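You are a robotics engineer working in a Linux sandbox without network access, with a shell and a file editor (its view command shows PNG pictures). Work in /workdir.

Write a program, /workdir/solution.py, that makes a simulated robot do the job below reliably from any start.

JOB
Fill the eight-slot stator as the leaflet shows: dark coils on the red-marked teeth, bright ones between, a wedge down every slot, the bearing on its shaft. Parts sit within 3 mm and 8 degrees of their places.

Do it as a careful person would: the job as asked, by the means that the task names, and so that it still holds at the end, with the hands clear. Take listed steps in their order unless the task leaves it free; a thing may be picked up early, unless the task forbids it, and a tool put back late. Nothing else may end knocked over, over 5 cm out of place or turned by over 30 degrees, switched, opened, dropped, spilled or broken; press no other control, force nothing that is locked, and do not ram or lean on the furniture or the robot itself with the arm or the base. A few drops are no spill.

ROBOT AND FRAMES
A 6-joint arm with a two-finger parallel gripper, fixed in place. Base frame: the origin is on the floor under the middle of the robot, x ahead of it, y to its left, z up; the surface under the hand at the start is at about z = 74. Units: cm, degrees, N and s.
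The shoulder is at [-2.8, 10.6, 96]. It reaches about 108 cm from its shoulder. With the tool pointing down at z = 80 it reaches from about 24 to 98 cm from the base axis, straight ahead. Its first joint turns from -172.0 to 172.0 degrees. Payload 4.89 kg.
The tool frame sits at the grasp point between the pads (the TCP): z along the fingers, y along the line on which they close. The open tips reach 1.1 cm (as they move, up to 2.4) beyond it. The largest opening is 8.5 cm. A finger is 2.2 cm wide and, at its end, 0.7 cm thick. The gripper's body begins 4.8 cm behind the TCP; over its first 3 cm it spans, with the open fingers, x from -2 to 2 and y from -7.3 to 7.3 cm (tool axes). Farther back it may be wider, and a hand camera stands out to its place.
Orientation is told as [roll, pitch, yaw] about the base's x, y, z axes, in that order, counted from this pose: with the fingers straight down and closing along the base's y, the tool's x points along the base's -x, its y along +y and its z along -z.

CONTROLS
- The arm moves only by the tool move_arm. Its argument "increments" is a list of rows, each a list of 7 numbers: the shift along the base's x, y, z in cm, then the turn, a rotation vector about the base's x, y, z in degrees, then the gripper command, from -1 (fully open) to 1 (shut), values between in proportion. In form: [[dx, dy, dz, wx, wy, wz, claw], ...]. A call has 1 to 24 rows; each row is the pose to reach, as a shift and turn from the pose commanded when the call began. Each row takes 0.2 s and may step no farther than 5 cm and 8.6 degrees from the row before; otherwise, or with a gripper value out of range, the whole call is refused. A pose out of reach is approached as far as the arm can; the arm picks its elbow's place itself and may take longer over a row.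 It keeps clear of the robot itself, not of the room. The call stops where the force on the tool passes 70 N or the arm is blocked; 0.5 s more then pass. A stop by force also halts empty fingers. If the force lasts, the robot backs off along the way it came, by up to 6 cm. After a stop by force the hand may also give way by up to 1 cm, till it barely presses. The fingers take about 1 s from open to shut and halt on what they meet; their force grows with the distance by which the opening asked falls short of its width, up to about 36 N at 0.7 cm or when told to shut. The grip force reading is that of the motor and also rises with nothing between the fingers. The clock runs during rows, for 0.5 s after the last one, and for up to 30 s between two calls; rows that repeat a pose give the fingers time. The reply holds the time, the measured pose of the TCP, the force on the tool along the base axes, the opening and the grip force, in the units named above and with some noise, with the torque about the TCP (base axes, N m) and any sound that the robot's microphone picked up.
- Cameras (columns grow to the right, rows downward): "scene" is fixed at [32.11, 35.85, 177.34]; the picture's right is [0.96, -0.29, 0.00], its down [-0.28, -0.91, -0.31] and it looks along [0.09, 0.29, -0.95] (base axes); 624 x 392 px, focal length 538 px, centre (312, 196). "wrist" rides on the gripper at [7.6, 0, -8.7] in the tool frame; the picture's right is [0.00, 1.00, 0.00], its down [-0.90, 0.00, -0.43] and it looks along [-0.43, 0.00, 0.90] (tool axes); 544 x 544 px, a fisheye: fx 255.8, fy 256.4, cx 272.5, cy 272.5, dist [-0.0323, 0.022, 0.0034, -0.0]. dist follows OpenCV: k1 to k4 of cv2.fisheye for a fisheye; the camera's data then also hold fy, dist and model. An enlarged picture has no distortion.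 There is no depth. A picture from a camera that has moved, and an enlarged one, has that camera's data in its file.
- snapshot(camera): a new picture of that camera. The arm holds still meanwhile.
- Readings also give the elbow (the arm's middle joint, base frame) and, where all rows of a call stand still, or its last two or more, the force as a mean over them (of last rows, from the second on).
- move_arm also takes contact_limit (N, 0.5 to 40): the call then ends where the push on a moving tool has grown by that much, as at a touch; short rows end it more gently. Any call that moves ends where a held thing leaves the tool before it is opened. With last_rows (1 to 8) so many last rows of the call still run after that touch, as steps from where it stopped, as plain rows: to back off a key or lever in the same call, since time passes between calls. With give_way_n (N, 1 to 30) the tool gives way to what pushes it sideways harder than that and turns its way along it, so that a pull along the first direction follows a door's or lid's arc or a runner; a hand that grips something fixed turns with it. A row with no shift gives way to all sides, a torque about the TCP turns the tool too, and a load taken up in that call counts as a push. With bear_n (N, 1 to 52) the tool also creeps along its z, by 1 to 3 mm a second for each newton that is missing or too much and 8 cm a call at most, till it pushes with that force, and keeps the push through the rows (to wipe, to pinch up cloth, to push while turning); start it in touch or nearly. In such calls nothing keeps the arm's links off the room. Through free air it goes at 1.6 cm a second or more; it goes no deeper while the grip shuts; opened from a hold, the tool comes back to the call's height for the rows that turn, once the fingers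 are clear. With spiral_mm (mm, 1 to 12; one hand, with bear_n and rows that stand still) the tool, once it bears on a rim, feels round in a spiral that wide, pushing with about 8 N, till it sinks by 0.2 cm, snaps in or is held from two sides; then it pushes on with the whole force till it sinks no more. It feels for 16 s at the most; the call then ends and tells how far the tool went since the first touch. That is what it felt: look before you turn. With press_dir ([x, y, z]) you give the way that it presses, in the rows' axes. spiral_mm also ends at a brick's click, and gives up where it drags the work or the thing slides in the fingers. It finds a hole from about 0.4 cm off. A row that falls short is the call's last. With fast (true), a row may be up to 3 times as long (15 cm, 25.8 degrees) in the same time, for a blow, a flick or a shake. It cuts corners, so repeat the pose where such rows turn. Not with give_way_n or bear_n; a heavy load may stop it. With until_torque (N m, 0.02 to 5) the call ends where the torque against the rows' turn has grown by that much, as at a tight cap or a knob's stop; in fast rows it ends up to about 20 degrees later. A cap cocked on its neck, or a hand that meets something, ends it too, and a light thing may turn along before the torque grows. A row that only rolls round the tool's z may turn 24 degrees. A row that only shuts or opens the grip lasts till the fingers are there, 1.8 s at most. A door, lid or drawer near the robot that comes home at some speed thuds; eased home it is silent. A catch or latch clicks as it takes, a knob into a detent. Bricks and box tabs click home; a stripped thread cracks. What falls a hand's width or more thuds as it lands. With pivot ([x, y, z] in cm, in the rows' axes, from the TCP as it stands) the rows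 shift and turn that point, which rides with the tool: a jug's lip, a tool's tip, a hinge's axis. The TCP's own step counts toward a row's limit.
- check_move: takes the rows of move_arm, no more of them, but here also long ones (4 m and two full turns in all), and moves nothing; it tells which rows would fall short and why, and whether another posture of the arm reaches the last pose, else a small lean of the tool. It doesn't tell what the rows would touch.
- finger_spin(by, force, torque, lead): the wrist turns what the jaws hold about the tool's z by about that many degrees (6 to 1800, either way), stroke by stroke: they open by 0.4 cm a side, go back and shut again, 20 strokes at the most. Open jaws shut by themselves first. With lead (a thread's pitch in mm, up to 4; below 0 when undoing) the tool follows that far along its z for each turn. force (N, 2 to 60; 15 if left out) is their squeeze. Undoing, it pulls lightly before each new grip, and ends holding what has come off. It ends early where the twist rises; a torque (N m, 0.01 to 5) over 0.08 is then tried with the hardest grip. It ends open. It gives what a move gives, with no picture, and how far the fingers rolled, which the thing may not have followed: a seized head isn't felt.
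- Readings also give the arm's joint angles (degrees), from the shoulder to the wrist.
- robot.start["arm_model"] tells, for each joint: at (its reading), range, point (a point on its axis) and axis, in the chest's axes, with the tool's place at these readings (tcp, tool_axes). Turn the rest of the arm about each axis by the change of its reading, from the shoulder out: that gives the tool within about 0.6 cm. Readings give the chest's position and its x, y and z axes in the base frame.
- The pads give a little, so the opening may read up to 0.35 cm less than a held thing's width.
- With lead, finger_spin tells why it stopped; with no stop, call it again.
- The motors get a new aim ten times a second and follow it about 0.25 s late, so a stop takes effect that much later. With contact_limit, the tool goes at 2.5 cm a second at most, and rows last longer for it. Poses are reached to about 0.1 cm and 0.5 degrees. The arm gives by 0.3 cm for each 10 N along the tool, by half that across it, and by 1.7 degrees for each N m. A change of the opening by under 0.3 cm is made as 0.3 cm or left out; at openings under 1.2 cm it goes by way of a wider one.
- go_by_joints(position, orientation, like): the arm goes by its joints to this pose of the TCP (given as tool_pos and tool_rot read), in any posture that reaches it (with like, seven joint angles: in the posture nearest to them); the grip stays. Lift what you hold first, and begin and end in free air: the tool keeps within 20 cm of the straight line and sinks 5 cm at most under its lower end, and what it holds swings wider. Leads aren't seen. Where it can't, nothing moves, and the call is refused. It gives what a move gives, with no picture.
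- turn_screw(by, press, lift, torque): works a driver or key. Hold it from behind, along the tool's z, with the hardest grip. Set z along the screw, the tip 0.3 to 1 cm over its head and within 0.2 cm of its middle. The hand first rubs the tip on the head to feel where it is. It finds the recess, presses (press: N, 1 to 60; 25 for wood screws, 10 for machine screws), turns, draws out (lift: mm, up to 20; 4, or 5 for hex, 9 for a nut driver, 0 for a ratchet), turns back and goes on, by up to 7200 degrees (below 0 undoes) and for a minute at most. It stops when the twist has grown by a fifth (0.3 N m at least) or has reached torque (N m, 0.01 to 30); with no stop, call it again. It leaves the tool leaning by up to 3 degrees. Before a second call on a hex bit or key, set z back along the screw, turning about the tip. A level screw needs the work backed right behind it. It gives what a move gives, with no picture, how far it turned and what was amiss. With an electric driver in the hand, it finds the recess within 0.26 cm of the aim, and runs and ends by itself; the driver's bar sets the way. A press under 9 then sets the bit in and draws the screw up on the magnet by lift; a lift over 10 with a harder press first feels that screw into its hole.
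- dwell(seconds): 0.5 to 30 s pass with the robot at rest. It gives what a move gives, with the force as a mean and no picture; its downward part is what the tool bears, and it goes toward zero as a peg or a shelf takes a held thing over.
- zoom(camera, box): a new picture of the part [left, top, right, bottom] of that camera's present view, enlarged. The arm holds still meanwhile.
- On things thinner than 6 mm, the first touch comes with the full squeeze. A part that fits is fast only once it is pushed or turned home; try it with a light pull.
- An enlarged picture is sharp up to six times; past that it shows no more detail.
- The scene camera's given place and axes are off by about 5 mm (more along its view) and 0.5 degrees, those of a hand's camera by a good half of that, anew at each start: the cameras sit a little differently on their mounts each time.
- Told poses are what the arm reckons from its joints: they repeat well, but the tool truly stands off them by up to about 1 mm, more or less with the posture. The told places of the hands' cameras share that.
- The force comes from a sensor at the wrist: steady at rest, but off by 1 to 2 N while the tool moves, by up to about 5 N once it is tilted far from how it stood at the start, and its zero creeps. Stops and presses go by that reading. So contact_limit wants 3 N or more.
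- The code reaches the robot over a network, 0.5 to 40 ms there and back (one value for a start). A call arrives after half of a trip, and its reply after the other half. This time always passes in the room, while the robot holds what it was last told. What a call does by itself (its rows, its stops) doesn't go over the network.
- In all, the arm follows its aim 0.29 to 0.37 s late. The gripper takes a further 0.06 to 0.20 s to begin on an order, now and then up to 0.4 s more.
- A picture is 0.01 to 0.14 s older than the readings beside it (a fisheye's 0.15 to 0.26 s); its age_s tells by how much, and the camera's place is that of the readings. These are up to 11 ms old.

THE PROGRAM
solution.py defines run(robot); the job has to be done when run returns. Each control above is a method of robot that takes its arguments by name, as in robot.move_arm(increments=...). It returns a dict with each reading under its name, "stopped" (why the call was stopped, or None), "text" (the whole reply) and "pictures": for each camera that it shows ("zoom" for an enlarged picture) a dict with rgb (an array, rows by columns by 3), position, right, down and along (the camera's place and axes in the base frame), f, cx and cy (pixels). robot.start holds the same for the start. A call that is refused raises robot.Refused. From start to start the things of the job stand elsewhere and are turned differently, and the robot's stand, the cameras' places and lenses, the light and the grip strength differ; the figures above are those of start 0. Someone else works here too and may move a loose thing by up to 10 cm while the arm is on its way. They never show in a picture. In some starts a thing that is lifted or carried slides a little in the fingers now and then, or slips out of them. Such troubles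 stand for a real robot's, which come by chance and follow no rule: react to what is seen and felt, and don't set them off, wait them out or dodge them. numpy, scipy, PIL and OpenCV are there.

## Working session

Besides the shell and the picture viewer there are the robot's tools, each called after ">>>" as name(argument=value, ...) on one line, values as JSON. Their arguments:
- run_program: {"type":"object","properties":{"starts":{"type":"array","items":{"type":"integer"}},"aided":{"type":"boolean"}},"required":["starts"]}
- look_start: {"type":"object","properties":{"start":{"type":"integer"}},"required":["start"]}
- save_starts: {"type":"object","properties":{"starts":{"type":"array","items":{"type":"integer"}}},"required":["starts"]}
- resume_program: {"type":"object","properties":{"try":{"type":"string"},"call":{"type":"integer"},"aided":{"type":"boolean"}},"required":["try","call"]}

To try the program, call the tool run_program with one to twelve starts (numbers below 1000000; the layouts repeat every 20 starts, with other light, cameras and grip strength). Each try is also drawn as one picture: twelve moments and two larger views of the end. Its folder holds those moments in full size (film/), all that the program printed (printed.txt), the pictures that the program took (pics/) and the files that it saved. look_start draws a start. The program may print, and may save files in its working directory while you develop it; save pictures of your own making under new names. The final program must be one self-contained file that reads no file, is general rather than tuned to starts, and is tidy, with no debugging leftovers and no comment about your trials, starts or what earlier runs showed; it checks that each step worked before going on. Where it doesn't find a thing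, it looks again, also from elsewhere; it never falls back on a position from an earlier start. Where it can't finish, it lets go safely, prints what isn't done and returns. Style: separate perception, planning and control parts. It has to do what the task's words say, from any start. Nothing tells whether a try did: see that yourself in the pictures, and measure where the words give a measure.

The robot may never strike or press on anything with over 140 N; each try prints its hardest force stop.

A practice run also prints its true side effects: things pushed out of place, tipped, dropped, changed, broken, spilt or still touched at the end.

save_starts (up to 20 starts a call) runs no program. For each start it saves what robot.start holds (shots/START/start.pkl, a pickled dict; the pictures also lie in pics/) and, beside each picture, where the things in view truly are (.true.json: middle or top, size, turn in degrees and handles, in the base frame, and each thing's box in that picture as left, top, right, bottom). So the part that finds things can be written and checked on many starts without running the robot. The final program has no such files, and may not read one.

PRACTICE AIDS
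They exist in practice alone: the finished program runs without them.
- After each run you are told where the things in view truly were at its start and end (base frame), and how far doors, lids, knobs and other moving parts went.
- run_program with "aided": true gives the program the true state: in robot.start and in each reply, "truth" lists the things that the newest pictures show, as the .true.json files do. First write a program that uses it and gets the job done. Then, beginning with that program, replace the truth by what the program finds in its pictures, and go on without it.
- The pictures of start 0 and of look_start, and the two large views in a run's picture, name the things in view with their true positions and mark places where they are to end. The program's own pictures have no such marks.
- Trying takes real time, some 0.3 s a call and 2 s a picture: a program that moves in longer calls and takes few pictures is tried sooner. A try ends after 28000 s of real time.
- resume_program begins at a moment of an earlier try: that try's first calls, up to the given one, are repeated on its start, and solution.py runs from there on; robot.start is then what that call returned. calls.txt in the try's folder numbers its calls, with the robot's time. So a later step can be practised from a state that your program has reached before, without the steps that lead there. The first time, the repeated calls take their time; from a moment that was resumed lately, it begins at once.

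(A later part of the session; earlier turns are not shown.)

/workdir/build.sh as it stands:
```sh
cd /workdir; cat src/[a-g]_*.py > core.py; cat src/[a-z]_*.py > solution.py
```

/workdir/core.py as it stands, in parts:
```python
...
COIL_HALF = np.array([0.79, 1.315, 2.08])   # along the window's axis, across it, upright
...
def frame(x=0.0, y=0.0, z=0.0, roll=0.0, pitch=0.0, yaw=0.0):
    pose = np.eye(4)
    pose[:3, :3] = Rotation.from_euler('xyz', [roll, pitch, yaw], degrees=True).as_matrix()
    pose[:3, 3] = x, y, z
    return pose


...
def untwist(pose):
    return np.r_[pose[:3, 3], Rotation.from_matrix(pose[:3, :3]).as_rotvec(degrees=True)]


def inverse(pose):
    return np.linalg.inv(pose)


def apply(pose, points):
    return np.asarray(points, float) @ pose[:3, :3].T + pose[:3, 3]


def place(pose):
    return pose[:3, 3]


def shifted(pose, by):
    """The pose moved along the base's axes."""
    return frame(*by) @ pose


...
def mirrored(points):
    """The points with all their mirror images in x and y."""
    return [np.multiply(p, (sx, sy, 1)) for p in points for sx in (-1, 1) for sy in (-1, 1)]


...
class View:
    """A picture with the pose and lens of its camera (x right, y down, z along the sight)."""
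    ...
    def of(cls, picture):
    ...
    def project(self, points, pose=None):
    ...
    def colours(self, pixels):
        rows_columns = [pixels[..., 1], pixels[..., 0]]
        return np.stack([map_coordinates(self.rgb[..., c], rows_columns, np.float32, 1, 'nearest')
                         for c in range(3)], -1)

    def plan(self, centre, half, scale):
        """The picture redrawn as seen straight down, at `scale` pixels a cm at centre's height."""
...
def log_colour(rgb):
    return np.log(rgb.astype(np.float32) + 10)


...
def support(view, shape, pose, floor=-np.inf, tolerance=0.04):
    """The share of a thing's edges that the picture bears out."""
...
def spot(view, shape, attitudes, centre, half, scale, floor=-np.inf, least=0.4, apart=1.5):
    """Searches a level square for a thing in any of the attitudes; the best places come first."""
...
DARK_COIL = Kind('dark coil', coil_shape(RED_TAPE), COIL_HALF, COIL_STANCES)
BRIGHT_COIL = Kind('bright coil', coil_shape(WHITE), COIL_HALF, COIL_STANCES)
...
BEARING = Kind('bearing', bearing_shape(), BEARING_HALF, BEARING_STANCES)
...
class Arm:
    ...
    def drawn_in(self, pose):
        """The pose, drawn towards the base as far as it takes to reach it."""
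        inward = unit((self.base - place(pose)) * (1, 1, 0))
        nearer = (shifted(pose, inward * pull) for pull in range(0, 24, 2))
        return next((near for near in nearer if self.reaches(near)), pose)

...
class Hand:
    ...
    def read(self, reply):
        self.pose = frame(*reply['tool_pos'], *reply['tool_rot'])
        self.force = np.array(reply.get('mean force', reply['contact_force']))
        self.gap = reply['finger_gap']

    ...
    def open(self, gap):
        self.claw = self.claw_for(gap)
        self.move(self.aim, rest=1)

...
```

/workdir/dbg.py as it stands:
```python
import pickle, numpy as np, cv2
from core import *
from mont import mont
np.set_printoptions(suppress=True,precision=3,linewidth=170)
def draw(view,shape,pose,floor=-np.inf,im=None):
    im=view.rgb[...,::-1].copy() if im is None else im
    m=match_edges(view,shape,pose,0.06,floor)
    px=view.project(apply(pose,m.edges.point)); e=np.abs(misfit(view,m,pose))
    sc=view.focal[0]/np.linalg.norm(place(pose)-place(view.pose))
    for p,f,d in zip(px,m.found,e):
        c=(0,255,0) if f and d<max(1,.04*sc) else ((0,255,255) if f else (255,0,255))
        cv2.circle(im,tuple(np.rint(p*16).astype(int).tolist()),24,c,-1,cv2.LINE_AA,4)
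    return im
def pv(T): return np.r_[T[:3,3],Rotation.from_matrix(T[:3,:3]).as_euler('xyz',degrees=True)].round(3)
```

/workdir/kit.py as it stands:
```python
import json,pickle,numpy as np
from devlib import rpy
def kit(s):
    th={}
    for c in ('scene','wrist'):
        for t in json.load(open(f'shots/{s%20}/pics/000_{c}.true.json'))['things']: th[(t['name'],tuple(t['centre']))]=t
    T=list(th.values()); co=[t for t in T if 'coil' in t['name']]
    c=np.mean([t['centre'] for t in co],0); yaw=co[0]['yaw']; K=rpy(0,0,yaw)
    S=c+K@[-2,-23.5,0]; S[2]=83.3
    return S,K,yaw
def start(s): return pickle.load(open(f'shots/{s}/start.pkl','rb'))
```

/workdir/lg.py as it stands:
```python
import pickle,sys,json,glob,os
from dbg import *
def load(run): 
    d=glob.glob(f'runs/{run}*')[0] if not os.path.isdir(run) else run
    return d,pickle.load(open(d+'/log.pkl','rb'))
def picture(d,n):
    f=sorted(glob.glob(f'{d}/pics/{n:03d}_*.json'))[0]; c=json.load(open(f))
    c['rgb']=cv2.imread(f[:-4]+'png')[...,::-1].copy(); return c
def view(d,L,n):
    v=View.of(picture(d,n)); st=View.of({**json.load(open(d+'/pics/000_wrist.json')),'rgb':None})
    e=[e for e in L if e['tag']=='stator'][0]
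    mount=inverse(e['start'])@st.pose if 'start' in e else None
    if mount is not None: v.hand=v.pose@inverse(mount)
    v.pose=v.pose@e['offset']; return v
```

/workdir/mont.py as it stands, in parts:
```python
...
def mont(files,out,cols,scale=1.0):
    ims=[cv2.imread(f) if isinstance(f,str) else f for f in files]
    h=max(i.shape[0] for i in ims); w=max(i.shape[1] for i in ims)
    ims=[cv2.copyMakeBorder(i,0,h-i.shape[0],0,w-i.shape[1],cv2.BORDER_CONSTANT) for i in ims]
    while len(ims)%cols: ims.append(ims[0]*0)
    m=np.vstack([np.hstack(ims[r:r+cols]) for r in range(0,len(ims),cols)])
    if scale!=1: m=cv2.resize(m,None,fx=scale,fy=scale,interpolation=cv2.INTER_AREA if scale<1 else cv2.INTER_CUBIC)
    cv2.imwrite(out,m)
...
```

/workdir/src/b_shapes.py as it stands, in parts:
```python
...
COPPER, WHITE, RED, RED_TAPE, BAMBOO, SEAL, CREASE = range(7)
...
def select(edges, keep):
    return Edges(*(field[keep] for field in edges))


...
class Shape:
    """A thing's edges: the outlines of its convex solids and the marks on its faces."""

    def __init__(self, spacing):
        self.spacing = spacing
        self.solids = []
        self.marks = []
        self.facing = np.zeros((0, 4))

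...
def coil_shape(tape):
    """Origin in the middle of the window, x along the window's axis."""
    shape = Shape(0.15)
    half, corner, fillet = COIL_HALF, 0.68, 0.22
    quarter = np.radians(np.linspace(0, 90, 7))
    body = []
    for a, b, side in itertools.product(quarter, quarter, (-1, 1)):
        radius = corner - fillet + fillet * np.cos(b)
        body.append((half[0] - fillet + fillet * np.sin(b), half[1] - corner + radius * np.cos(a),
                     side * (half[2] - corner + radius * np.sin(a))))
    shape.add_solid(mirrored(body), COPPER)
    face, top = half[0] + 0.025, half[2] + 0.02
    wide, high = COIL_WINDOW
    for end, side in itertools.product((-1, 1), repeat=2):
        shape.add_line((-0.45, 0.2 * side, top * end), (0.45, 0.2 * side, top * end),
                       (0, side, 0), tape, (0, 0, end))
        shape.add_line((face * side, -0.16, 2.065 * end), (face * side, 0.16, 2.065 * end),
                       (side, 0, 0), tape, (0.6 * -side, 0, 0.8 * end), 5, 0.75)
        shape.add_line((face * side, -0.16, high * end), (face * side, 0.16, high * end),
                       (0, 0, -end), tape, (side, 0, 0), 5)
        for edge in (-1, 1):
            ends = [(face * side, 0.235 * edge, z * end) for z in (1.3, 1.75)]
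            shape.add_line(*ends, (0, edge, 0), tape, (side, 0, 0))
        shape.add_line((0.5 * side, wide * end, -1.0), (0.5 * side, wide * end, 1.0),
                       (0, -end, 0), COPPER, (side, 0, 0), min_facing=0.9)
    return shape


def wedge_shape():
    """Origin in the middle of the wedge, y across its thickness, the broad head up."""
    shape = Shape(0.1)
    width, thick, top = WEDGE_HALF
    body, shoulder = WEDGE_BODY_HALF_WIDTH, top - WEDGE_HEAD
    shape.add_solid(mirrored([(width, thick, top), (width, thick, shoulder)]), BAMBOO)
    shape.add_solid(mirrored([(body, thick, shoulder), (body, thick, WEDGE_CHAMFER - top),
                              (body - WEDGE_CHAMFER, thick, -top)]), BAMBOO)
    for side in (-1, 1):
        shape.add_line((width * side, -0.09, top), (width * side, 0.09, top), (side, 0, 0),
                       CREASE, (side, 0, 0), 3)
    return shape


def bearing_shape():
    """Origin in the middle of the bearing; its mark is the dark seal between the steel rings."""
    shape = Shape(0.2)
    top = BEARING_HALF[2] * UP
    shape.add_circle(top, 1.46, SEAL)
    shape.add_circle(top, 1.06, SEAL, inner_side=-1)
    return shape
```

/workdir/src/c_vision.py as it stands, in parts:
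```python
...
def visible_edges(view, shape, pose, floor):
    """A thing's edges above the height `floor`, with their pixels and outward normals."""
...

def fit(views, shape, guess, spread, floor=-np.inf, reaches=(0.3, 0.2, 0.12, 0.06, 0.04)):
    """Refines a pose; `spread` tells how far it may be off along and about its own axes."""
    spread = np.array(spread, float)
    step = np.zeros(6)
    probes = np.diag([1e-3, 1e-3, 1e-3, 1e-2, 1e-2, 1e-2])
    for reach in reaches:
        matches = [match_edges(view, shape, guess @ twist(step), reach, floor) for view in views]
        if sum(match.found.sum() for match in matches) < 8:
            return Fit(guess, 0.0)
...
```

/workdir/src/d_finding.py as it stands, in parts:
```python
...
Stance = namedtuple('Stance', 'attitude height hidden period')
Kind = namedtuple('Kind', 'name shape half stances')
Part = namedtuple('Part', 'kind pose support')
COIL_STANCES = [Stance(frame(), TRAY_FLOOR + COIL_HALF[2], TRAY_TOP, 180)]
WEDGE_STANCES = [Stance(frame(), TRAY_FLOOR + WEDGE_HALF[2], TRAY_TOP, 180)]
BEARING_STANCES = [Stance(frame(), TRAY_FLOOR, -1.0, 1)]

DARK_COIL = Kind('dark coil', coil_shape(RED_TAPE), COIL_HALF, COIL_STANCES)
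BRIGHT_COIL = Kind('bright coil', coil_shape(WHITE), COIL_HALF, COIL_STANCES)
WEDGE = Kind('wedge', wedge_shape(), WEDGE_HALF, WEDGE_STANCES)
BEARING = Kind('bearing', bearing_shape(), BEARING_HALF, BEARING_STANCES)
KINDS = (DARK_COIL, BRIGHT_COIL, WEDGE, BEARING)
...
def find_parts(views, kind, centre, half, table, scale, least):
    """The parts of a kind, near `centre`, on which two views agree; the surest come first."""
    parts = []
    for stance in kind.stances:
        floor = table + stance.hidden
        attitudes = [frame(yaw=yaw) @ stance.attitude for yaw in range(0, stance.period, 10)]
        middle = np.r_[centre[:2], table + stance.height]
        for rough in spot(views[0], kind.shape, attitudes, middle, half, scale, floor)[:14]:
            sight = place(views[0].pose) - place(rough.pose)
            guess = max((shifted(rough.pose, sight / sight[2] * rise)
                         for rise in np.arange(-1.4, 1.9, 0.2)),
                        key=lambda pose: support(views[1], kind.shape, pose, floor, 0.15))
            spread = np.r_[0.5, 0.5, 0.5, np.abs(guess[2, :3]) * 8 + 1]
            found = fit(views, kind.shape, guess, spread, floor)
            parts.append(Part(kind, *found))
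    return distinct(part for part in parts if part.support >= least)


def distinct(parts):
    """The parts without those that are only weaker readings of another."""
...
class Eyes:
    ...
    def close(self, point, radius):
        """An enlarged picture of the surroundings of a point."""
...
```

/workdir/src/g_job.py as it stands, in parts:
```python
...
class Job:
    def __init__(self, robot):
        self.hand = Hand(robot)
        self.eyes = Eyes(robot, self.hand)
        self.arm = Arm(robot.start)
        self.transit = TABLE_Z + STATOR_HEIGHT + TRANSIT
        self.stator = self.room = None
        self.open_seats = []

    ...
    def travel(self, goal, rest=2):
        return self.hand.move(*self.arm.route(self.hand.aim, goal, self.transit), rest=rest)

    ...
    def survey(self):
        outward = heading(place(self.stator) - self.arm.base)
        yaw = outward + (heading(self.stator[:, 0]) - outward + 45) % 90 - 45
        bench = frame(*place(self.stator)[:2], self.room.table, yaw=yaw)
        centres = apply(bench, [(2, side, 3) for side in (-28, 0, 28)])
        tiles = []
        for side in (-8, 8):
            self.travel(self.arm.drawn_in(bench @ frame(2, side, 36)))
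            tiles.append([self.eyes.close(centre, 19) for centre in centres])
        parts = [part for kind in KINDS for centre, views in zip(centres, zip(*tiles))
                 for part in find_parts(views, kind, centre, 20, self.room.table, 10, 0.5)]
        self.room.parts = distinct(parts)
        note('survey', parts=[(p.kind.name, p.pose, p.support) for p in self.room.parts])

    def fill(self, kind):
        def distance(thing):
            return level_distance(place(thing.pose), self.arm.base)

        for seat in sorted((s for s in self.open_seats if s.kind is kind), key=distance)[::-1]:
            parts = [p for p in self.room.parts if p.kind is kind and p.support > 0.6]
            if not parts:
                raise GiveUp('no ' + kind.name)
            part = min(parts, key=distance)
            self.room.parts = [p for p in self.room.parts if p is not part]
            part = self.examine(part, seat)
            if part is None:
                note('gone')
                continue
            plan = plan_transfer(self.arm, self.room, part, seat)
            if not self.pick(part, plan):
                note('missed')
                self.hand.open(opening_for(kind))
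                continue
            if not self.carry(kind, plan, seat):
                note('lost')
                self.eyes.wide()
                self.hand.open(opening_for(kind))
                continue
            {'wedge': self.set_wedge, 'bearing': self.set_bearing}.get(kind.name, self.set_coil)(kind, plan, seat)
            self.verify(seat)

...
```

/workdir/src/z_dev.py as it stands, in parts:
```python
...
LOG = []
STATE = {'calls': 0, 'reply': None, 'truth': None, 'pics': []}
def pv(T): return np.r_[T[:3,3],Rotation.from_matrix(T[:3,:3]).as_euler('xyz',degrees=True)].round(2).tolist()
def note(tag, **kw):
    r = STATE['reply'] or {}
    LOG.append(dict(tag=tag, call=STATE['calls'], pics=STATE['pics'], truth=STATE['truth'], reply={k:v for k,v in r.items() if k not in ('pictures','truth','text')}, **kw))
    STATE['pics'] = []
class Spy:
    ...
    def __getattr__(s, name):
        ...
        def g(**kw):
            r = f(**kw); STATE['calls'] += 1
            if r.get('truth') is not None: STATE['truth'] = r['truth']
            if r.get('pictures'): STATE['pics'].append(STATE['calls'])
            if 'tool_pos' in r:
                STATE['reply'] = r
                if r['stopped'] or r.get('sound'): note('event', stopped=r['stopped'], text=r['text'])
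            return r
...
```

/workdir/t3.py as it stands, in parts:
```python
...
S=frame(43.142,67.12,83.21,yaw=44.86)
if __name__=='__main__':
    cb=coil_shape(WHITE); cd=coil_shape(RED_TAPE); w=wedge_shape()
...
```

View /workdir/pics/m.png

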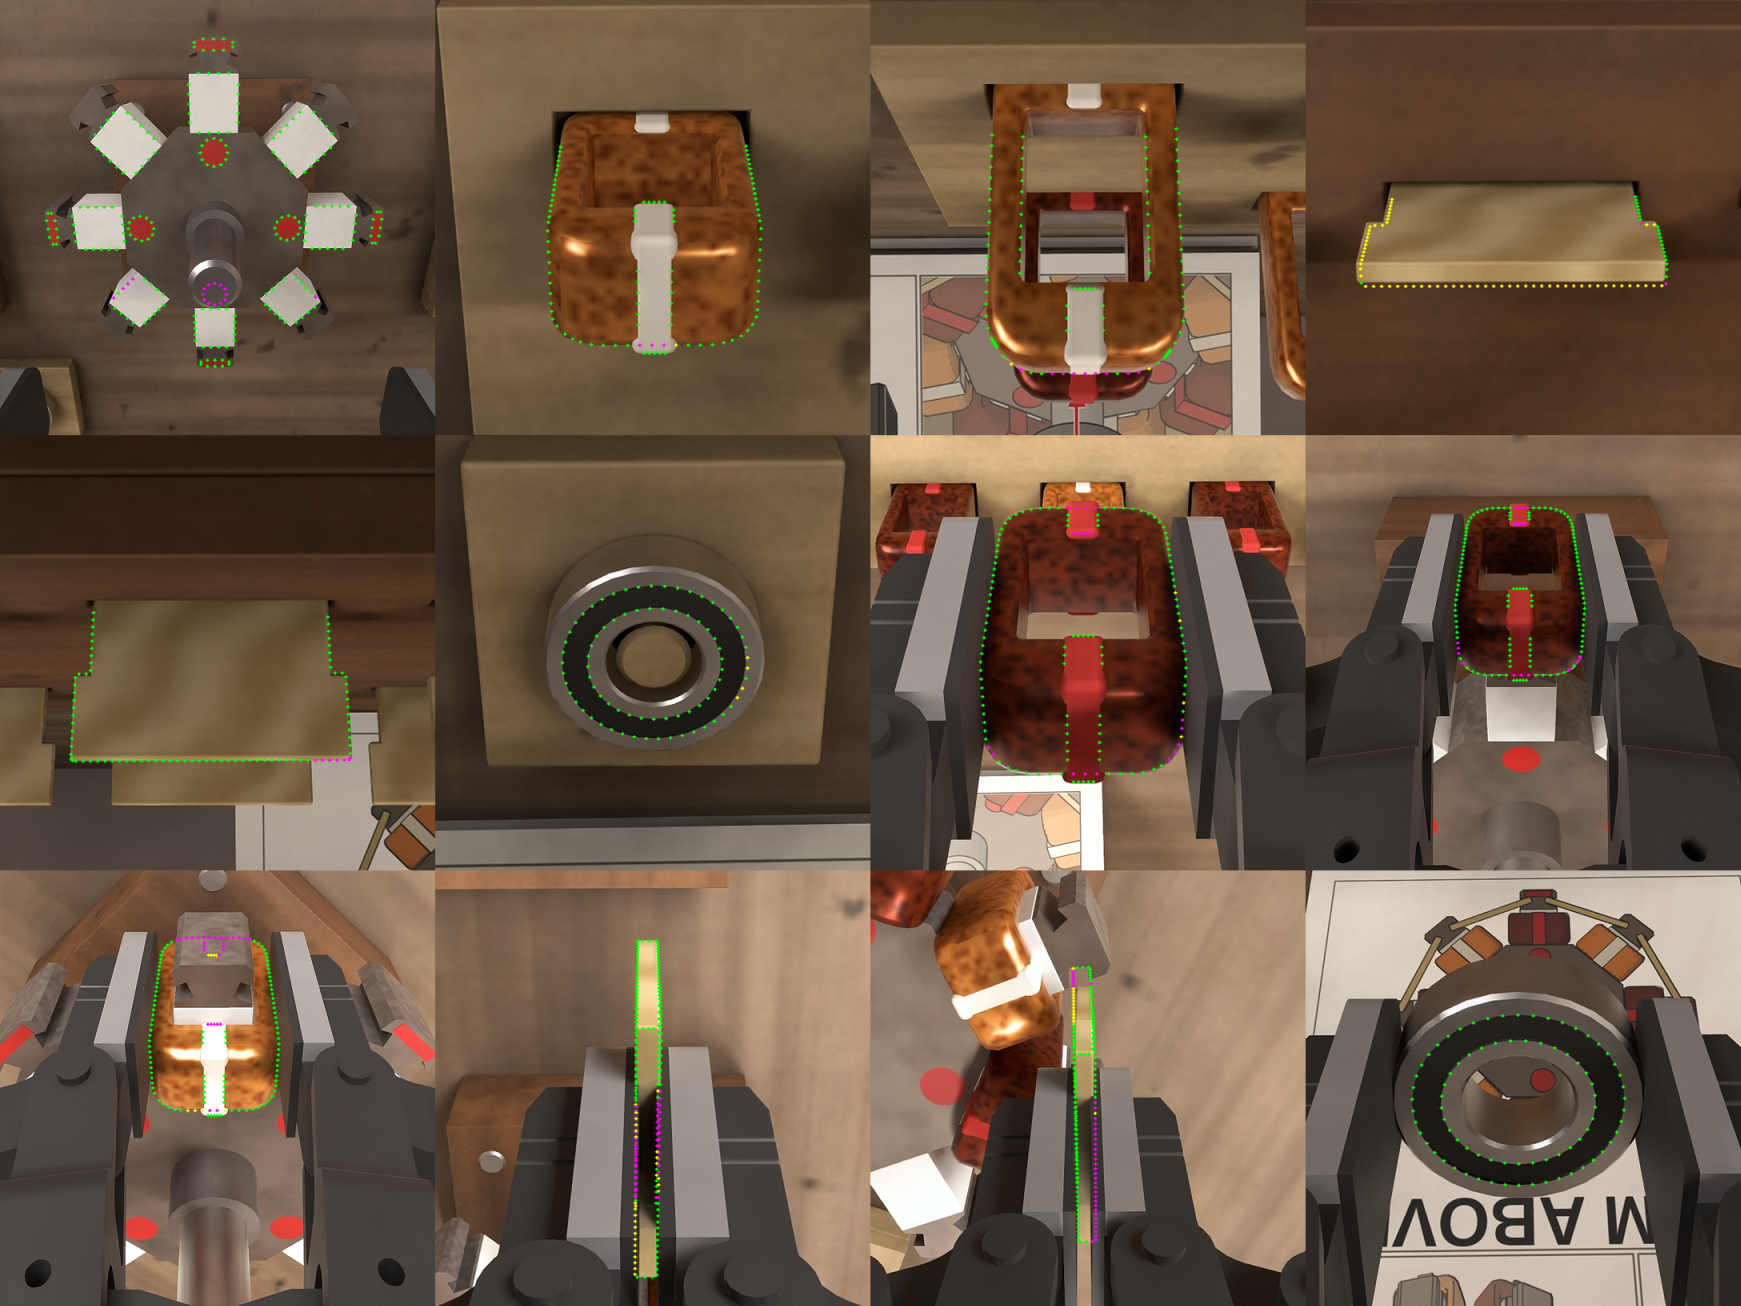

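```bash
cd /workdir && python3 - <<'EOF'
s=open('lg.py').read()
s=s.replace("""f=sorted(glob.glob(f'{d}/pics/{n:03d}_*.json'))[0]; c=json.load(open(f))""","""f=sorted(glob.glob(f'{d}/pics/*.json'),key=lambda f:(int(os.path.basename(f).split('_')[0]),f)); f=[x for x in f if 'true' not in x][n+2]; c=json.load(open(f))""")
open('lg.py','w').write(s)
s=open('src/z_dev.py').read()
s=s.replace("if r.get('pictures'): STATE['pics'].append(STATE['calls'])","if r.get('pictures'): STATE['pics'].append(STATE['n']); STATE['n'] += 1").replace("'pics': []}","'pics': [], 'n': 0}")
open('src/z_dev.py','w').write(s)
EOF
python3 - <<'EOF'
from lg import *
d,L=load('012_start0')
mont([picture(d,n)['rgb'][...,::-1].copy() for n in (6,7,8,9,10,11)],'pics/m.png',3,1)
EOF
```

```text
(no output)
```

View /workdir/pics/m.png

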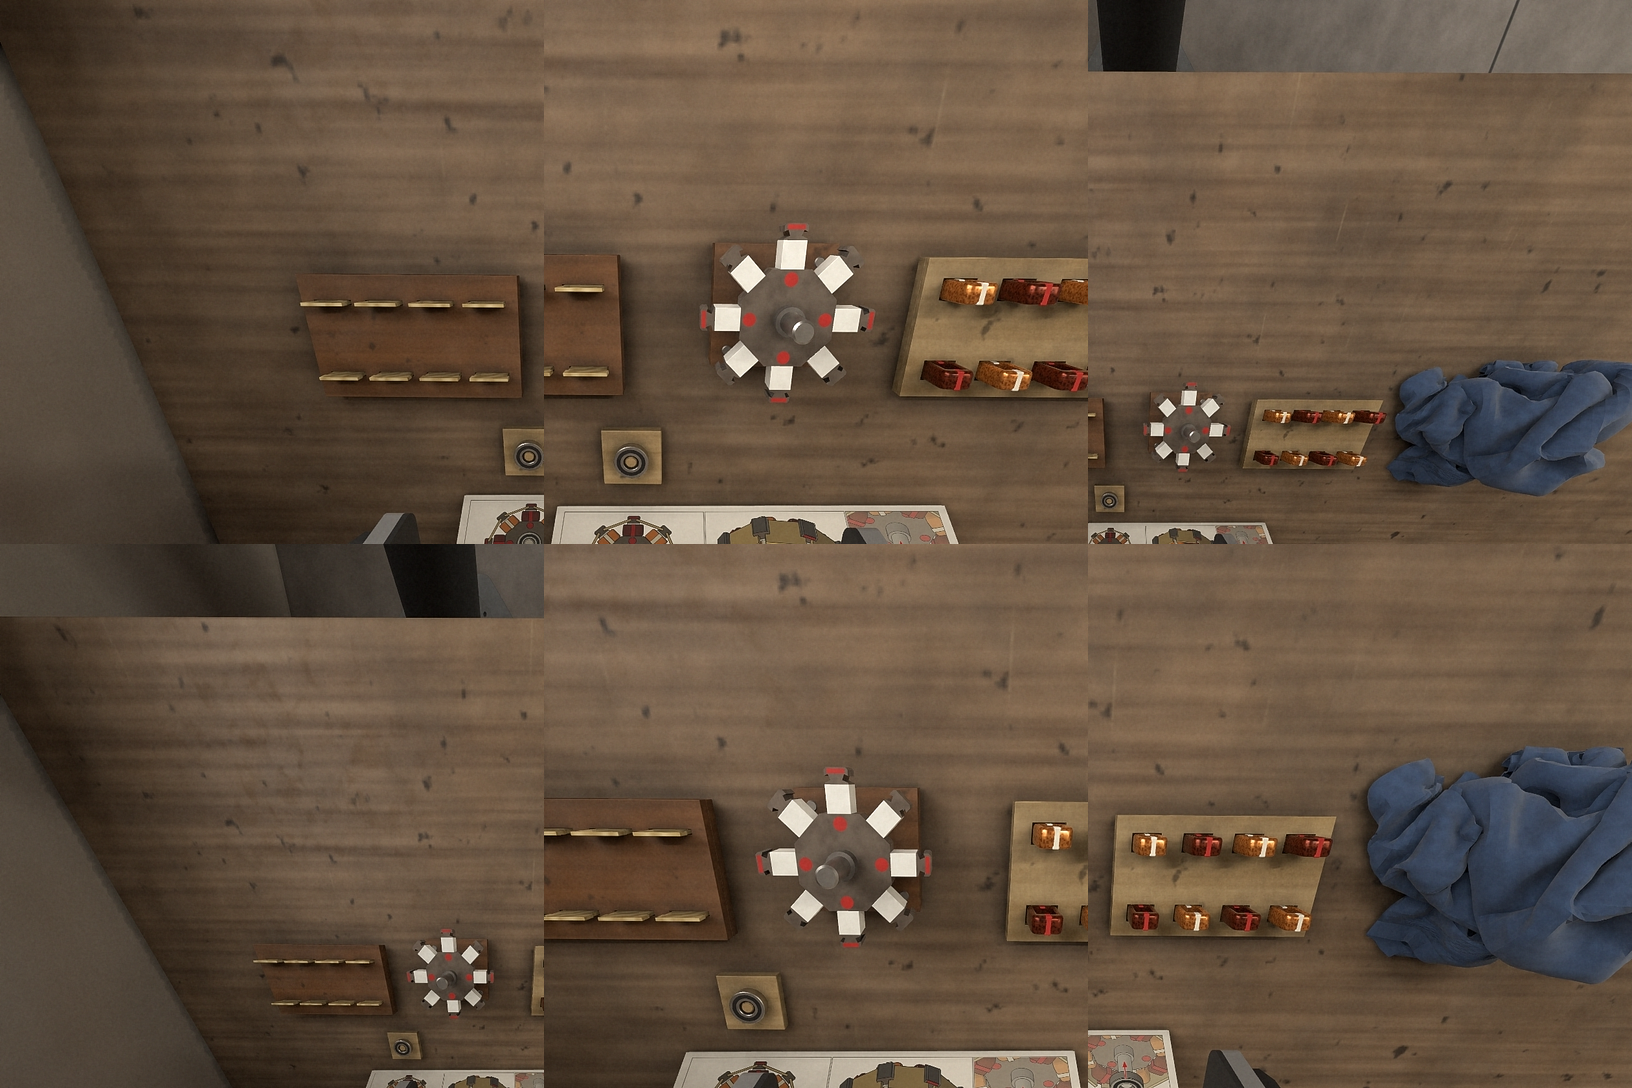

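```bash
cd /workdir && cat > t5.py <<'EOF'
from lg import *
from kit import kit,start
R={}
for s in range(60):
    st=start(s); v=View.of(st['pictures']['wrist'])
    for t in json.load(open(f'shots/{s}/pics/000_wrist.true.json'))['things']:
        if 'coil' not in t['name']: continue
        k=DARK_COIL if 'dark' in t['name'] else BRIGHT_COIL
        P=frame(*t['centre'],yaw=t['yaw'])
        if np.linalg.norm(place(P)-place(v.pose))>55: continue
        px=v.project(apply(P,mirrored([(x,y,z) for x in (0,.3) for y in (.6,.8) for z in (1.0,1.5)])))
        c=np.median(log_colour(v.colours(px)),0)
        if c[0]-c[2]<.5: continue
        R.setdefault(k.name,[]).append([c[0]-c[1],c[1]-c[2],c[1]])
for k,r in R.items(): print(k,len(r)); print(np.percentile(r,[0,2,10,50,90,98,100],axis=0).T.round(2))
EOF
python3 t5.py
```

```text
bright coil 68
[[0.25 0.27 0.32 0.42 0.5  0.52 0.54]
 [0.26 0.3  0.36 0.51 0.63 0.67 0.75]
 [4.49 4.53 4.6  4.75 4.99 5.12 5.2 ]]
dark coil 71
[[0.58 0.63 0.69 0.83 0.93 0.96 0.99]
 [0.19 0.22 0.31 0.41 0.5  0.53 0.56]
 [3.46 3.56 3.65 3.88 4.14 4.2  4.24]]
```

```bash
cd /workdir && python3 - <<'EOF'
p='src/c_vision.py'; s=open(p).read()
s=s.replace('''def fit(views, shape, guess''','''def body_tint(view, shape, pose, floor=-np.inf):
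    """The logarithms of red over green and of green over blue just inside a thing's edges."""
    edges, _, _ = visible_edges(view, shape, pose, floor)
    edges = select(edges, np.isin(edges.channel, (COPPER, BAMBOO, SEAL)))
    inside = view.project(apply(pose, edges.point - shape.inset * edges.outward))
    return np.median(-np.diff(log_colour(view.colours(inside))), axis=0)


def fit(views, shape, guess''')
open(p,'w').write(s)
p='src/b_shapes.py'; s=open(p).read()
s=s.replace('''    def __init__(self, spacing):
        self.spacing = spacing''','''    def __init__(self, spacing, inset=0.0):
        self.spacing, self.inset = spacing, inset''').replace("shape = Shape(0.15)","shape = Shape(0.15, inset=0.3)").replace("shape = Shape(0.1)","shape = Shape(0.1, inset=0.14)").replace("shape = Shape(0.2)","shape = Shape(0.2, inset=0.2)")
open(p,'w').write(s)
p='src/d_finding.py'; s=open(p).read()
s=s.replace("'name shape half stances')","'name shape half stances tints')")
s=s.replace("COIL_HALF, COIL_STANCES)\nBRIGHT","COIL_HALF, COIL_STANCES,\n                 ((0.62, 1.6), (-0.1, 1.0)))\nBRIGHT")
s=s.replace("coil_shape(WHITE), COIL_HALF, COIL_STANCES)","coil_shape(WHITE), COIL_HALF, COIL_STANCES,\n                   ((0.25, 0.75), (0.3, 1.3)))")
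s=s.replace("WEDGE_HALF, WEDGE_STANCES)","WEDGE_HALF, WEDGE_STANCES, ((-0.1, 0.35), (0.15, 0.8)))")
s=s.replace("BEARING_HALF, BEARING_STANCES)","BEARING_HALF, BEARING_STANCES,\n               ((-0.3, 0.3), (-0.3, 0.3)))")
s=s.replace('''            parts.append(Part(kind, *found))
    return distinct(part for part in parts if part.support >= least)
''','''            if found.support >= least and tint_suits(views[0], kind, found.pose, floor):
                parts.append(Part(kind, *found))
    return distinct(parts)


def tint_suits(view, kind, pose, floor=-np.inf):
    tints = body_tint(view, kind.shape, pose, floor)
    return all(low <= tint <= high for tint, (low, high) in zip(tints, kind.tints))
''')
open(p,'w').write(s)
p='src/g_job.py'; s=open(p).read()
a=s.index("        centres = apply(bench"); b=s.index("        self.room.parts = distinct(parts)")
s=s[:a]+'''        parts = []
        for side, ahead in ((-26, 1), (0, -1), (26, 1)):
            centre, views = apply(bench, (2, side, 3)), []
            for shift in (-7 * ahead, 7 * ahead):
                self.travel(self.arm.drawn_in(bench @ frame(5 + shift, side, 30)))
                views.append(self.eyes.close(centre, 17))
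            for kind in KINDS:
                parts += find_parts(views[::ahead], kind, centre, 18, self.room.table, 10, 0.6)
'''+s[b:]
s=s.replace("self.room.parts = distinct(parts)\n        note('survey', parts=[(p.kind.name, p.pose, p.support) for p in self.room.parts])","note('survey', parts=[(p.kind.name, p.pose, p.support) for p in distinct(parts)])\n        self.room.parts = [p for kind in KINDS for p in [q for q in distinct(parts) if q.kind is kind][:sum(s.kind is kind for s in self.open_seats)]]")
s=s.replace("if p.kind is kind and p.support > 0.6]","if p.kind is kind]")
open(p,'w').write(s)
EOF
sh build.sh
```

```text
(no output)
```

>>> run_program(starts=[0], aided=true)

```text
start 0: the program ran to its end; ended at 129 s after 66 calls; force stops 0; side effects: none; picture: runs/013_start0/film.png
truly, at the start (base frame, cm): dark running coil middle [23.7, 77.4, 77.4], turned 45.0 degrees; broad bamboo wedge middle [56.9, 44.2, 76.8], turned 45.0 degrees; bright starting coil middle [28.6, 82.4, 77.4], turned 45.0 degrees; broad bamboo wedge middle [60.5, 40.7, 76.8], turned 45.0 degrees; dark running coil middle [32.2, 78.8, 77.4], turned 45.0 degrees; broad bamboo wedge middle [64.0, 37.1, 76.8], turned 45.0 degrees; bright starting coil middle [27.2, 73.9, 77.4], turned 45.0 degrees; broad bamboo wedge middle [67.5, 33.6, 76.8], turned 45.0 degrees; dark running coil middle [30.8, 70.4, 77.4], turned 45.0 degrees; broad bamboo wedge middle [61.9, 49.1, 76.8], turned 45.0 degrees; bright starting coil middle [35.7, 75.3, 77.4], turned 45.0 degrees; broad bamboo wedge middle [65.4, 45.6, 76.8], turned 45.0 degrees; dark running coil middle [39.2, 71.8, 77.4], turned 45.0 degrees; broad bamboo wedge middle [68.9, 42.1, 76.8], turned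 45.0 degrees; bright starting coil middle [34.3, 66.8, 77.4], turned 45.0 degrees; broad bamboo wedge middle [72.5, 38.5, 76.8], turned 45.0 degrees
truly, at the end (base frame, cm): dark running coil middle [23.7, 77.4, 77.4], turned 45.0 degrees; broad bamboo wedge middle [56.9, 44.2, 76.8], turned 45.0 degrees; bright starting coil middle [28.6, 82.4, 77.4], turned 45.0 degrees; broad bamboo wedge middle [60.5, 40.7, 76.8], turned 45.0 degrees; dark running coil middle [43.7, 59.5, 82.1], turned -45.0 degrees; broad bamboo wedge middle [64.0, 37.1, 76.8], turned 45.0 degrees; bright starting coil middle [27.2, 73.9, 77.4], turned 45.0 degrees; broad bamboo wedge middle [67.5, 33.6, 76.8], turned 45.0 degrees; dark running coil middle [30.8, 70.4, 77.4], turned 45.0 degrees; broad bamboo wedge middle [61.9, 49.1, 76.8], turned 45.0 degrees; bright starting coil middle [35.7, 75.3, 77.4], turned 45.0 degrees; broad bamboo wedge middle [65.4, 45.6, 76.8], turned 45.0 degrees; dark running coil middle [49.7, 59.4, 82.1], turned 45.0 degrees; broad bamboo wedge middle [68.9, 42.1, 76.8], turned 45.0 degrees; bright starting coil middle [34.3, 66.8, 77.4], turned 45.0 degrees; broad bamboo wedge middle [72.5, 38.5, 76.8], turned 45.0 degrees
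Traceback (most recent call last):
  File "solution.py", line 1103, in run
    try: _run(Spy(robot))
         ~~~~^^^^^^^^^^^^
  File "solution.py", line 1075, in run
    Job(robot).do()
    ~~~~~~~~~~~~~^^
  File "solution.py", line 918, in do
    self.fill(kind)
    ~~~~~~~~~^^^^^^
  File "solution.py", line 963, in fill
    raise GiveUp('no ' + kind.name)
<run_path>.GiveUp: no dark coil

real 98 calls 66 events []
```

```bash
cd /workdir && cat > rep.py <<'EOF'
from lg import *
def report(run,tags=None):
    d,L=load(run); S=None
    for e in L:
        t=e['tag']
        if t=='stator': S=e['pose']
        if tags and t not in tags: continue
        if t=='stator': print(t,pv(S),untwist(e['offset']).round(2),round(e['error'],2),np.round(e['s'],2))
        elif t=='survey': print(t,e['pics'],[(n[0:2],*pv(inverse(S)@p)[:3].round(1).tolist(),round(s,2)) for n,p,s in e['parts']])
        elif t=='examine': print(t,e['kind'],e['pics'],[(pv(inverse(S)@p).round(2).tolist(),round(s,2)) for p,s in e['found']][:2])
        elif t=='grip': print('  ',t,e['ok'],pv(e['hold']).round(2),e['reply']['finger_gap'],e['reply'].get('mean force'))
        elif t=='held': print('  ',t,e['pics'],pv(e['found']).round(2),round(e['s'],2))
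        elif t=='verify': print('  ',t,e['seat'],e['pics'],pv(e['off']).round(2),round(e['s'],2))
        elif t=='event': print('  EVENT',e['call'],e['stopped'],e['reply'].get('sound'))
        else: print('  ',t,e['call'],e['pics'],{k:(np.round(v,2).tolist() if isinstance(v,(float,np.ndarray)) else v) for k,v in e.items() if k not in('tag','call','pics','truth','reply')})
if __name__=='__main__': report(sys.argv[1],sys.argv[2:])
EOF
python3 rep.py 013_start0; python3 - <<'EOF'
from lg import *
d,L=load('013_start0')
mont([picture(d,n)['rgb'][...,::-1].copy() for n in (6,7,8,9,10,11)],'pics/m.png',3,.7)
EOF
```

```text
stator [46.741 56.507 83.242  0.     0.    45.064] [ 0.1   0.27  0.09  0.1  -0.03 -0.18] 0.17 [0.87 0.96 0.9  0.88 0.94 0.97]
survey [6, 7, 8, 9, 10, 11] [('we', 5.5, -21.0, -6.6, 1.0), ('we', 5.5, -16.0, -6.5, 1.0), ('we', 5.5, -26.0, -6.5, 0.99), ('we', 5.5, -31.0, -6.5, 0.99), ('da', 5.6, 26.0, -5.9, 0.92), ('da', 5.6, 16.0, -6.0, 0.9), ('we', -1.5, -16.0, -6.5, 0.9), ('we', -1.5, -26.0, -6.5, 0.88), ('we', -1.5, -31.0, -6.5, 0.87), ('we', -1.5, -21.0, -6.6, 0.87), ('br', -1.5, 16.1, -5.9, 0.84), ('br', 5.6, 31.0, -5.9, 0.83), ('br', 5.5, 21.1, -5.7, 0.79), ('br', -1.4, 26.0, -6.0, 0.74), ('we', 6.4, 19.2, -6.0, 0.69), ('we', 4.9, 33.8, -8.7, 0.65)]
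examine dark coil [12, 13] [([5.48, 15.99, -5.82, -0.06, -0.47, 0.2], 0.84)]
   grip True [ 0.02  0.01 -1.96 -0.06 -0.07  0.06] 2.64 [0.11, 0.37, -0.01]
   held [14] [ 0.12 -0.04 -2.07  0.32  1.75  0.03] 0.69
   thread 37 [] {'ok': True, 'short': -0.01}
   home 41 [] {'push': 6.31, 'short': 0.01}
   verify tooth 1 [15] [-0.01 -0.03 -0.11  0.34 -1.79 -0.04] 0.53
examine dark coil [16, 17] [([5.56, 26.02, -5.9, 0.24, -2.21, 0.2], 0.92)]
   grip True [-0.    0.01 -1.98  0.05 -0.21  0.27] 2.64 [-0.33, -0.04, 0.23]
   held [18] [ 0.05 -0.04 -2.02  0.12  3.15  0.17] 0.82
   thread 58 [] {'ok': True, 'short': 0.01}
   home 62 [] {'push': 3.8, 'short': -0.05}
   verify tooth 3 [19] [-0.02  0.01 -0.15 -0.22 -0.77  0.06] 0.72
   end 66 [] {}
```

View /workdir/pics/m.png

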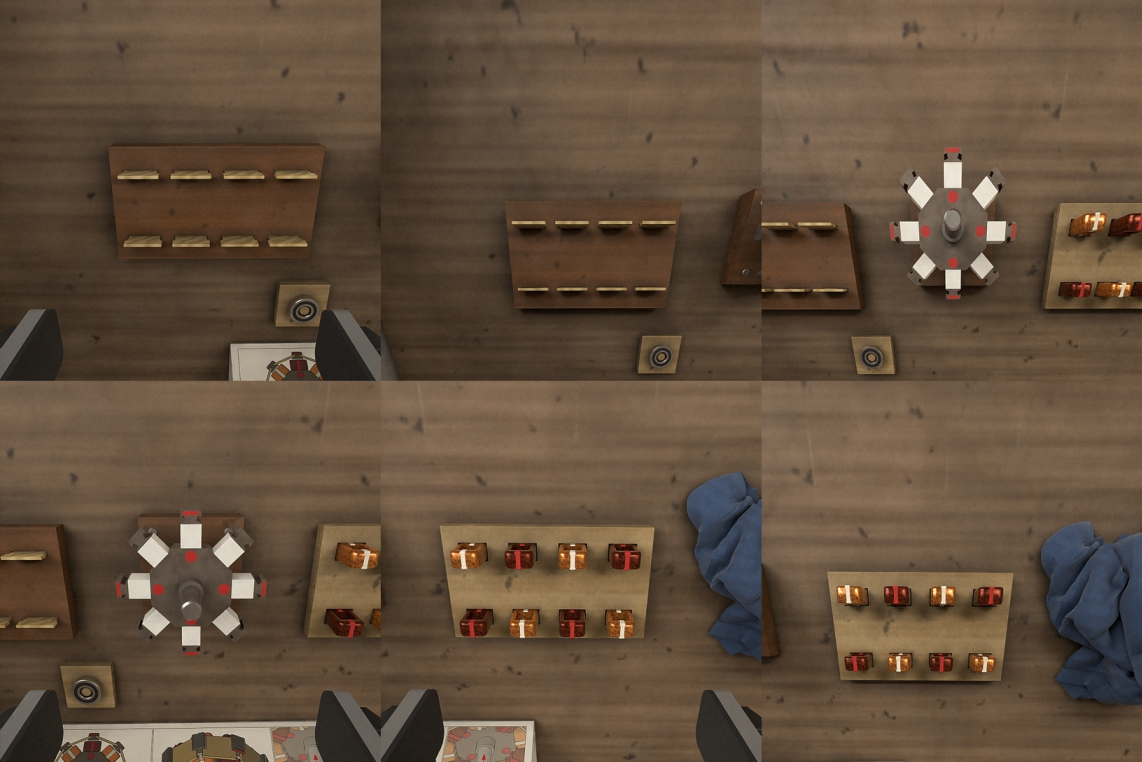

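```bash
cd /workdir && cat > t6.py <<'EOF'
from lg import *
import time
d,L=load('013_start0'); S=L[0]['pose']; table=S[2,3]-9.3
def dbg(ns,kind,c):
    views=[view(d,L,n) for n in ns]; st=kind.stances[0]; floor=table+st.hidden
    att=[frame(yaw=y) for y in range(0,st.period,10)]; mid=apply(S,c); mid[2]=table+st.height
    t=time.time(); R=spot(views[0],kind.shape,att,mid,18,10,floor,least=.3); print(kind.name,len(R),round(time.time()-t,1))
    for rough in R[:9]:
        sight = place(views[0].pose) - place(rough.pose)
        sc=[(support(views[1], kind.shape, shifted(rough.pose, sight / sight[2] * rise), floor, 0.15),rise) for rise in np.arange(-1.4, 1.9, 0.2)]
        s,rise=max(sc); guess=shifted(rough.pose, sight / sight[2] * rise)
        f=fit(views,kind.shape,guess,np.r_[0.5, 0.5, 0.5, np.abs(guess[2, :3]) * 8 + 1],floor)
        print(pv(inverse(S)@rough.pose)[[0,1,5]].round(1),round(rough.support,2),round(s,2),round(rise,1),pv(inverse(S)@f.pose).round(1),[round(support(v,kind.shape,f.pose,floor),2) for v in views],body_tint(views[0],kind.shape,f.pose,floor).round(2))
dbg((10,11),DARK_COIL,(2,26,0)); dbg((10,11),BRIGHT_COIL,(2,26,0)); dbg((9,8),BEARING,(2,0,0))
EOF
python3 t6.py
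```

```text
dark coil 14 0.9
[ 5.8 26.  -5.1] 0.93 0.86 1.0 [ 5.6 26.  -5.9 -1.1 -1.5 -0.5] [0.95, 0.9] [0.75 0.46]
[ 5.3 16.   4.9] 0.86 1.0 -1.0 [ 5.6 16.  -6.   0.1 -0.8  0.6] [0.94, 0.85] [0.75 0.45]
[-1.5 26.  -5.1] 0.83 0.72 -0.2 [-1.4 26.  -6.  -0.2 -0.5  0.2] [0.83, 0.64] [0.48 0.67]
[-1.2 15.9  4.9] 0.82 0.67 0.8 [-1.5 16.1 -5.9  0.8 -0.   0. ] [0.85, 0.71] [0.52 0.7 ]
[ 5.5 21.  -5.1] 0.67 0.83 -0.2 [ 5.5 21.1 -5.7 -0.1 -0.4 -1.4] [0.81, 0.75] [0.53 0.72]
[-1.5 31.2 94.9] 0.65 0.41 1.4 [-1.9 31.3 -5.7  0.2  0.5 98. ] [0.38, 0.38] [0.81 0.34]
[-1.5 20.9 74.9] 0.63 0.35 -0.0 [-1.8 20.7 -6.1 -0.   0.3 76.7] [0.43, 0.33] [0.77 0.31]
[ 5.5 31.1  4.9] 0.57 0.77 -0.2 [ 5.6 31.  -5.9  0.3 -0.9 -0.3] [0.82, 0.81] [0.54 0.72]
[  2.4  40.1 -35.1] 0.37 0.08 1.8 [  1.9  39.4  -4.2  -0.   -0.4 -38.1] [0.19, 0.06] [0.2  0.23]
bright coil 14 0.8
[ 5.8 26.  -5.1] 0.92 0.85 1.0 [ 5.5 26.  -5.9 -1.1 -0.8 -0.3] [0.94, 0.83] [0.75 0.46]
[-1.1 15.8 -5.1] 0.88 0.48 1.4 [-1.5 16.1 -5.9  0.8 -0.1 -0.2] [0.85, 0.83] [0.52 0.7 ]
[-1.5 26.  -5.1] 0.86 0.74 -0.2 [-1.4 26.  -6.  -0.2 -0.5  0.2] [0.83, 0.66] [0.48 0.67]
[ 5.4 16.   4.9] 0.79 0.96 -0.8 [ 5.6 16.  -6.   0.1 -0.8  0.9] [0.88, 0.83] [0.75 0.45]
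[ 5.5 21.  -5.1] 0.71 0.83 -0.2 [ 5.5 21.1 -5.7 -0.2 -0.4 -1.5] [0.82, 0.75] [0.53 0.72]
[-1.5 31.2 94.9] 0.64 0.4 1.2 [-1.9 31.3 -5.6 -0.1  0.5 98.4] [0.36, 0.36] [0.77 0.38]
[-1.5 20.9 74.9] 0.64 0.35 -0.0 [-1.8 20.7 -6.1 -0.   0.4 76. ] [0.44, 0.35] [0.77 0.32]
[ 5.5 31.1  4.9] 0.62 0.78 -0.2 [ 5.6 31.  -5.9  0.3 -0.9 -0.3] [0.82, 0.84] [0.54 0.72]
[20.1 19.6 84.9] 0.4 0.0 1.8 [18.6 20.1 -4.3 -0.   0.9 76.4] [0.16, 0.0] [0.2  0.25]
bearing 15 0.1
[ -1.3  16.1 -45.1] 0.51 0.42 1.2 [ -1.6  15.5  -7.   -0.    0.1 -45.1] [0.27, 0.3] [0.45 0.62]
[ 15.4 -12.1 -45.1] 0.49 0.6 1.8 [ 14.3 -11.4  -6.5   0.1   0.4 -45.1] [0.35, 0.42] [0.14 0.18]
[  5.9  16.3 -45.1] 0.46 0.25 1.6 [  5.4  15.9  -6.8  -0.1  -0.  -45.1] [0.29, 0.17] [0.71 0.47]
[ 23.    1.5 -45.1] 0.38 0.0 1.8 [ 21.3   1.3  -6.3  -0.1  -0.2 -45.1] [0.25, 0.0] [0.16 0.27]
[  5.   18.8 -45.1] 0.37 0.23 1.4 [  4.4  18.1  -6.7  -0.2  -0.1 -45.1] [0.25, 0.21] [0.24 0.35]
[  4.9   0.1 -45.1] 0.35 0.35 0.4 [  4.8   0.1  -7.9   0.3  -0.2 -45.1] [0.32, 0.26] [0.16 0.15]
[ -3.9  -2.3 -45.1] 0.35 0.14 -1.4 [ -3.6  -2.4  -9.6   0.    0.1 -45.1] [0.23, 0.1] [0.29 0.29]
[ 16.7 -10.5 -45.1] 0.34 0.37 1.2 [ 15.9 -10.2  -7.4  -0.2  -0.1 -45.1] [0.34, 0.25] [0.21 0.34]
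[  2.5  -0.1 -45.1] 0.32 0.12 -1.4 [  3.   -0.   -9.6  -0.1   0.1 -45.1] [0.35, 0.1] [0.11 0.12]
```

```bash
cd /workdir && python3 - <<'EOF'
from lg import *
d,L=load('013_start0'); S=L[0]['pose']; B=apply(S,(15.05,-12.52,-7.1))
ims=[]
for n in (6,7,8,9):
    v=view(d,L,n); ims.append(cv2.convertScaleAbs(v.plan(B,3,45).rgb[...,::-1],alpha=1.6))
for c in ((-1.5,21,-4),(-1.5,26,-4)):
    ims.append(cv2.convertScaleAbs(view(d,L,10).plan(apply(S,c),3,45).rgb[...,::-1],alpha=1.3))
mont(ims,'pics/m.png',6,1)
EOF
```

```text
(no output)
```

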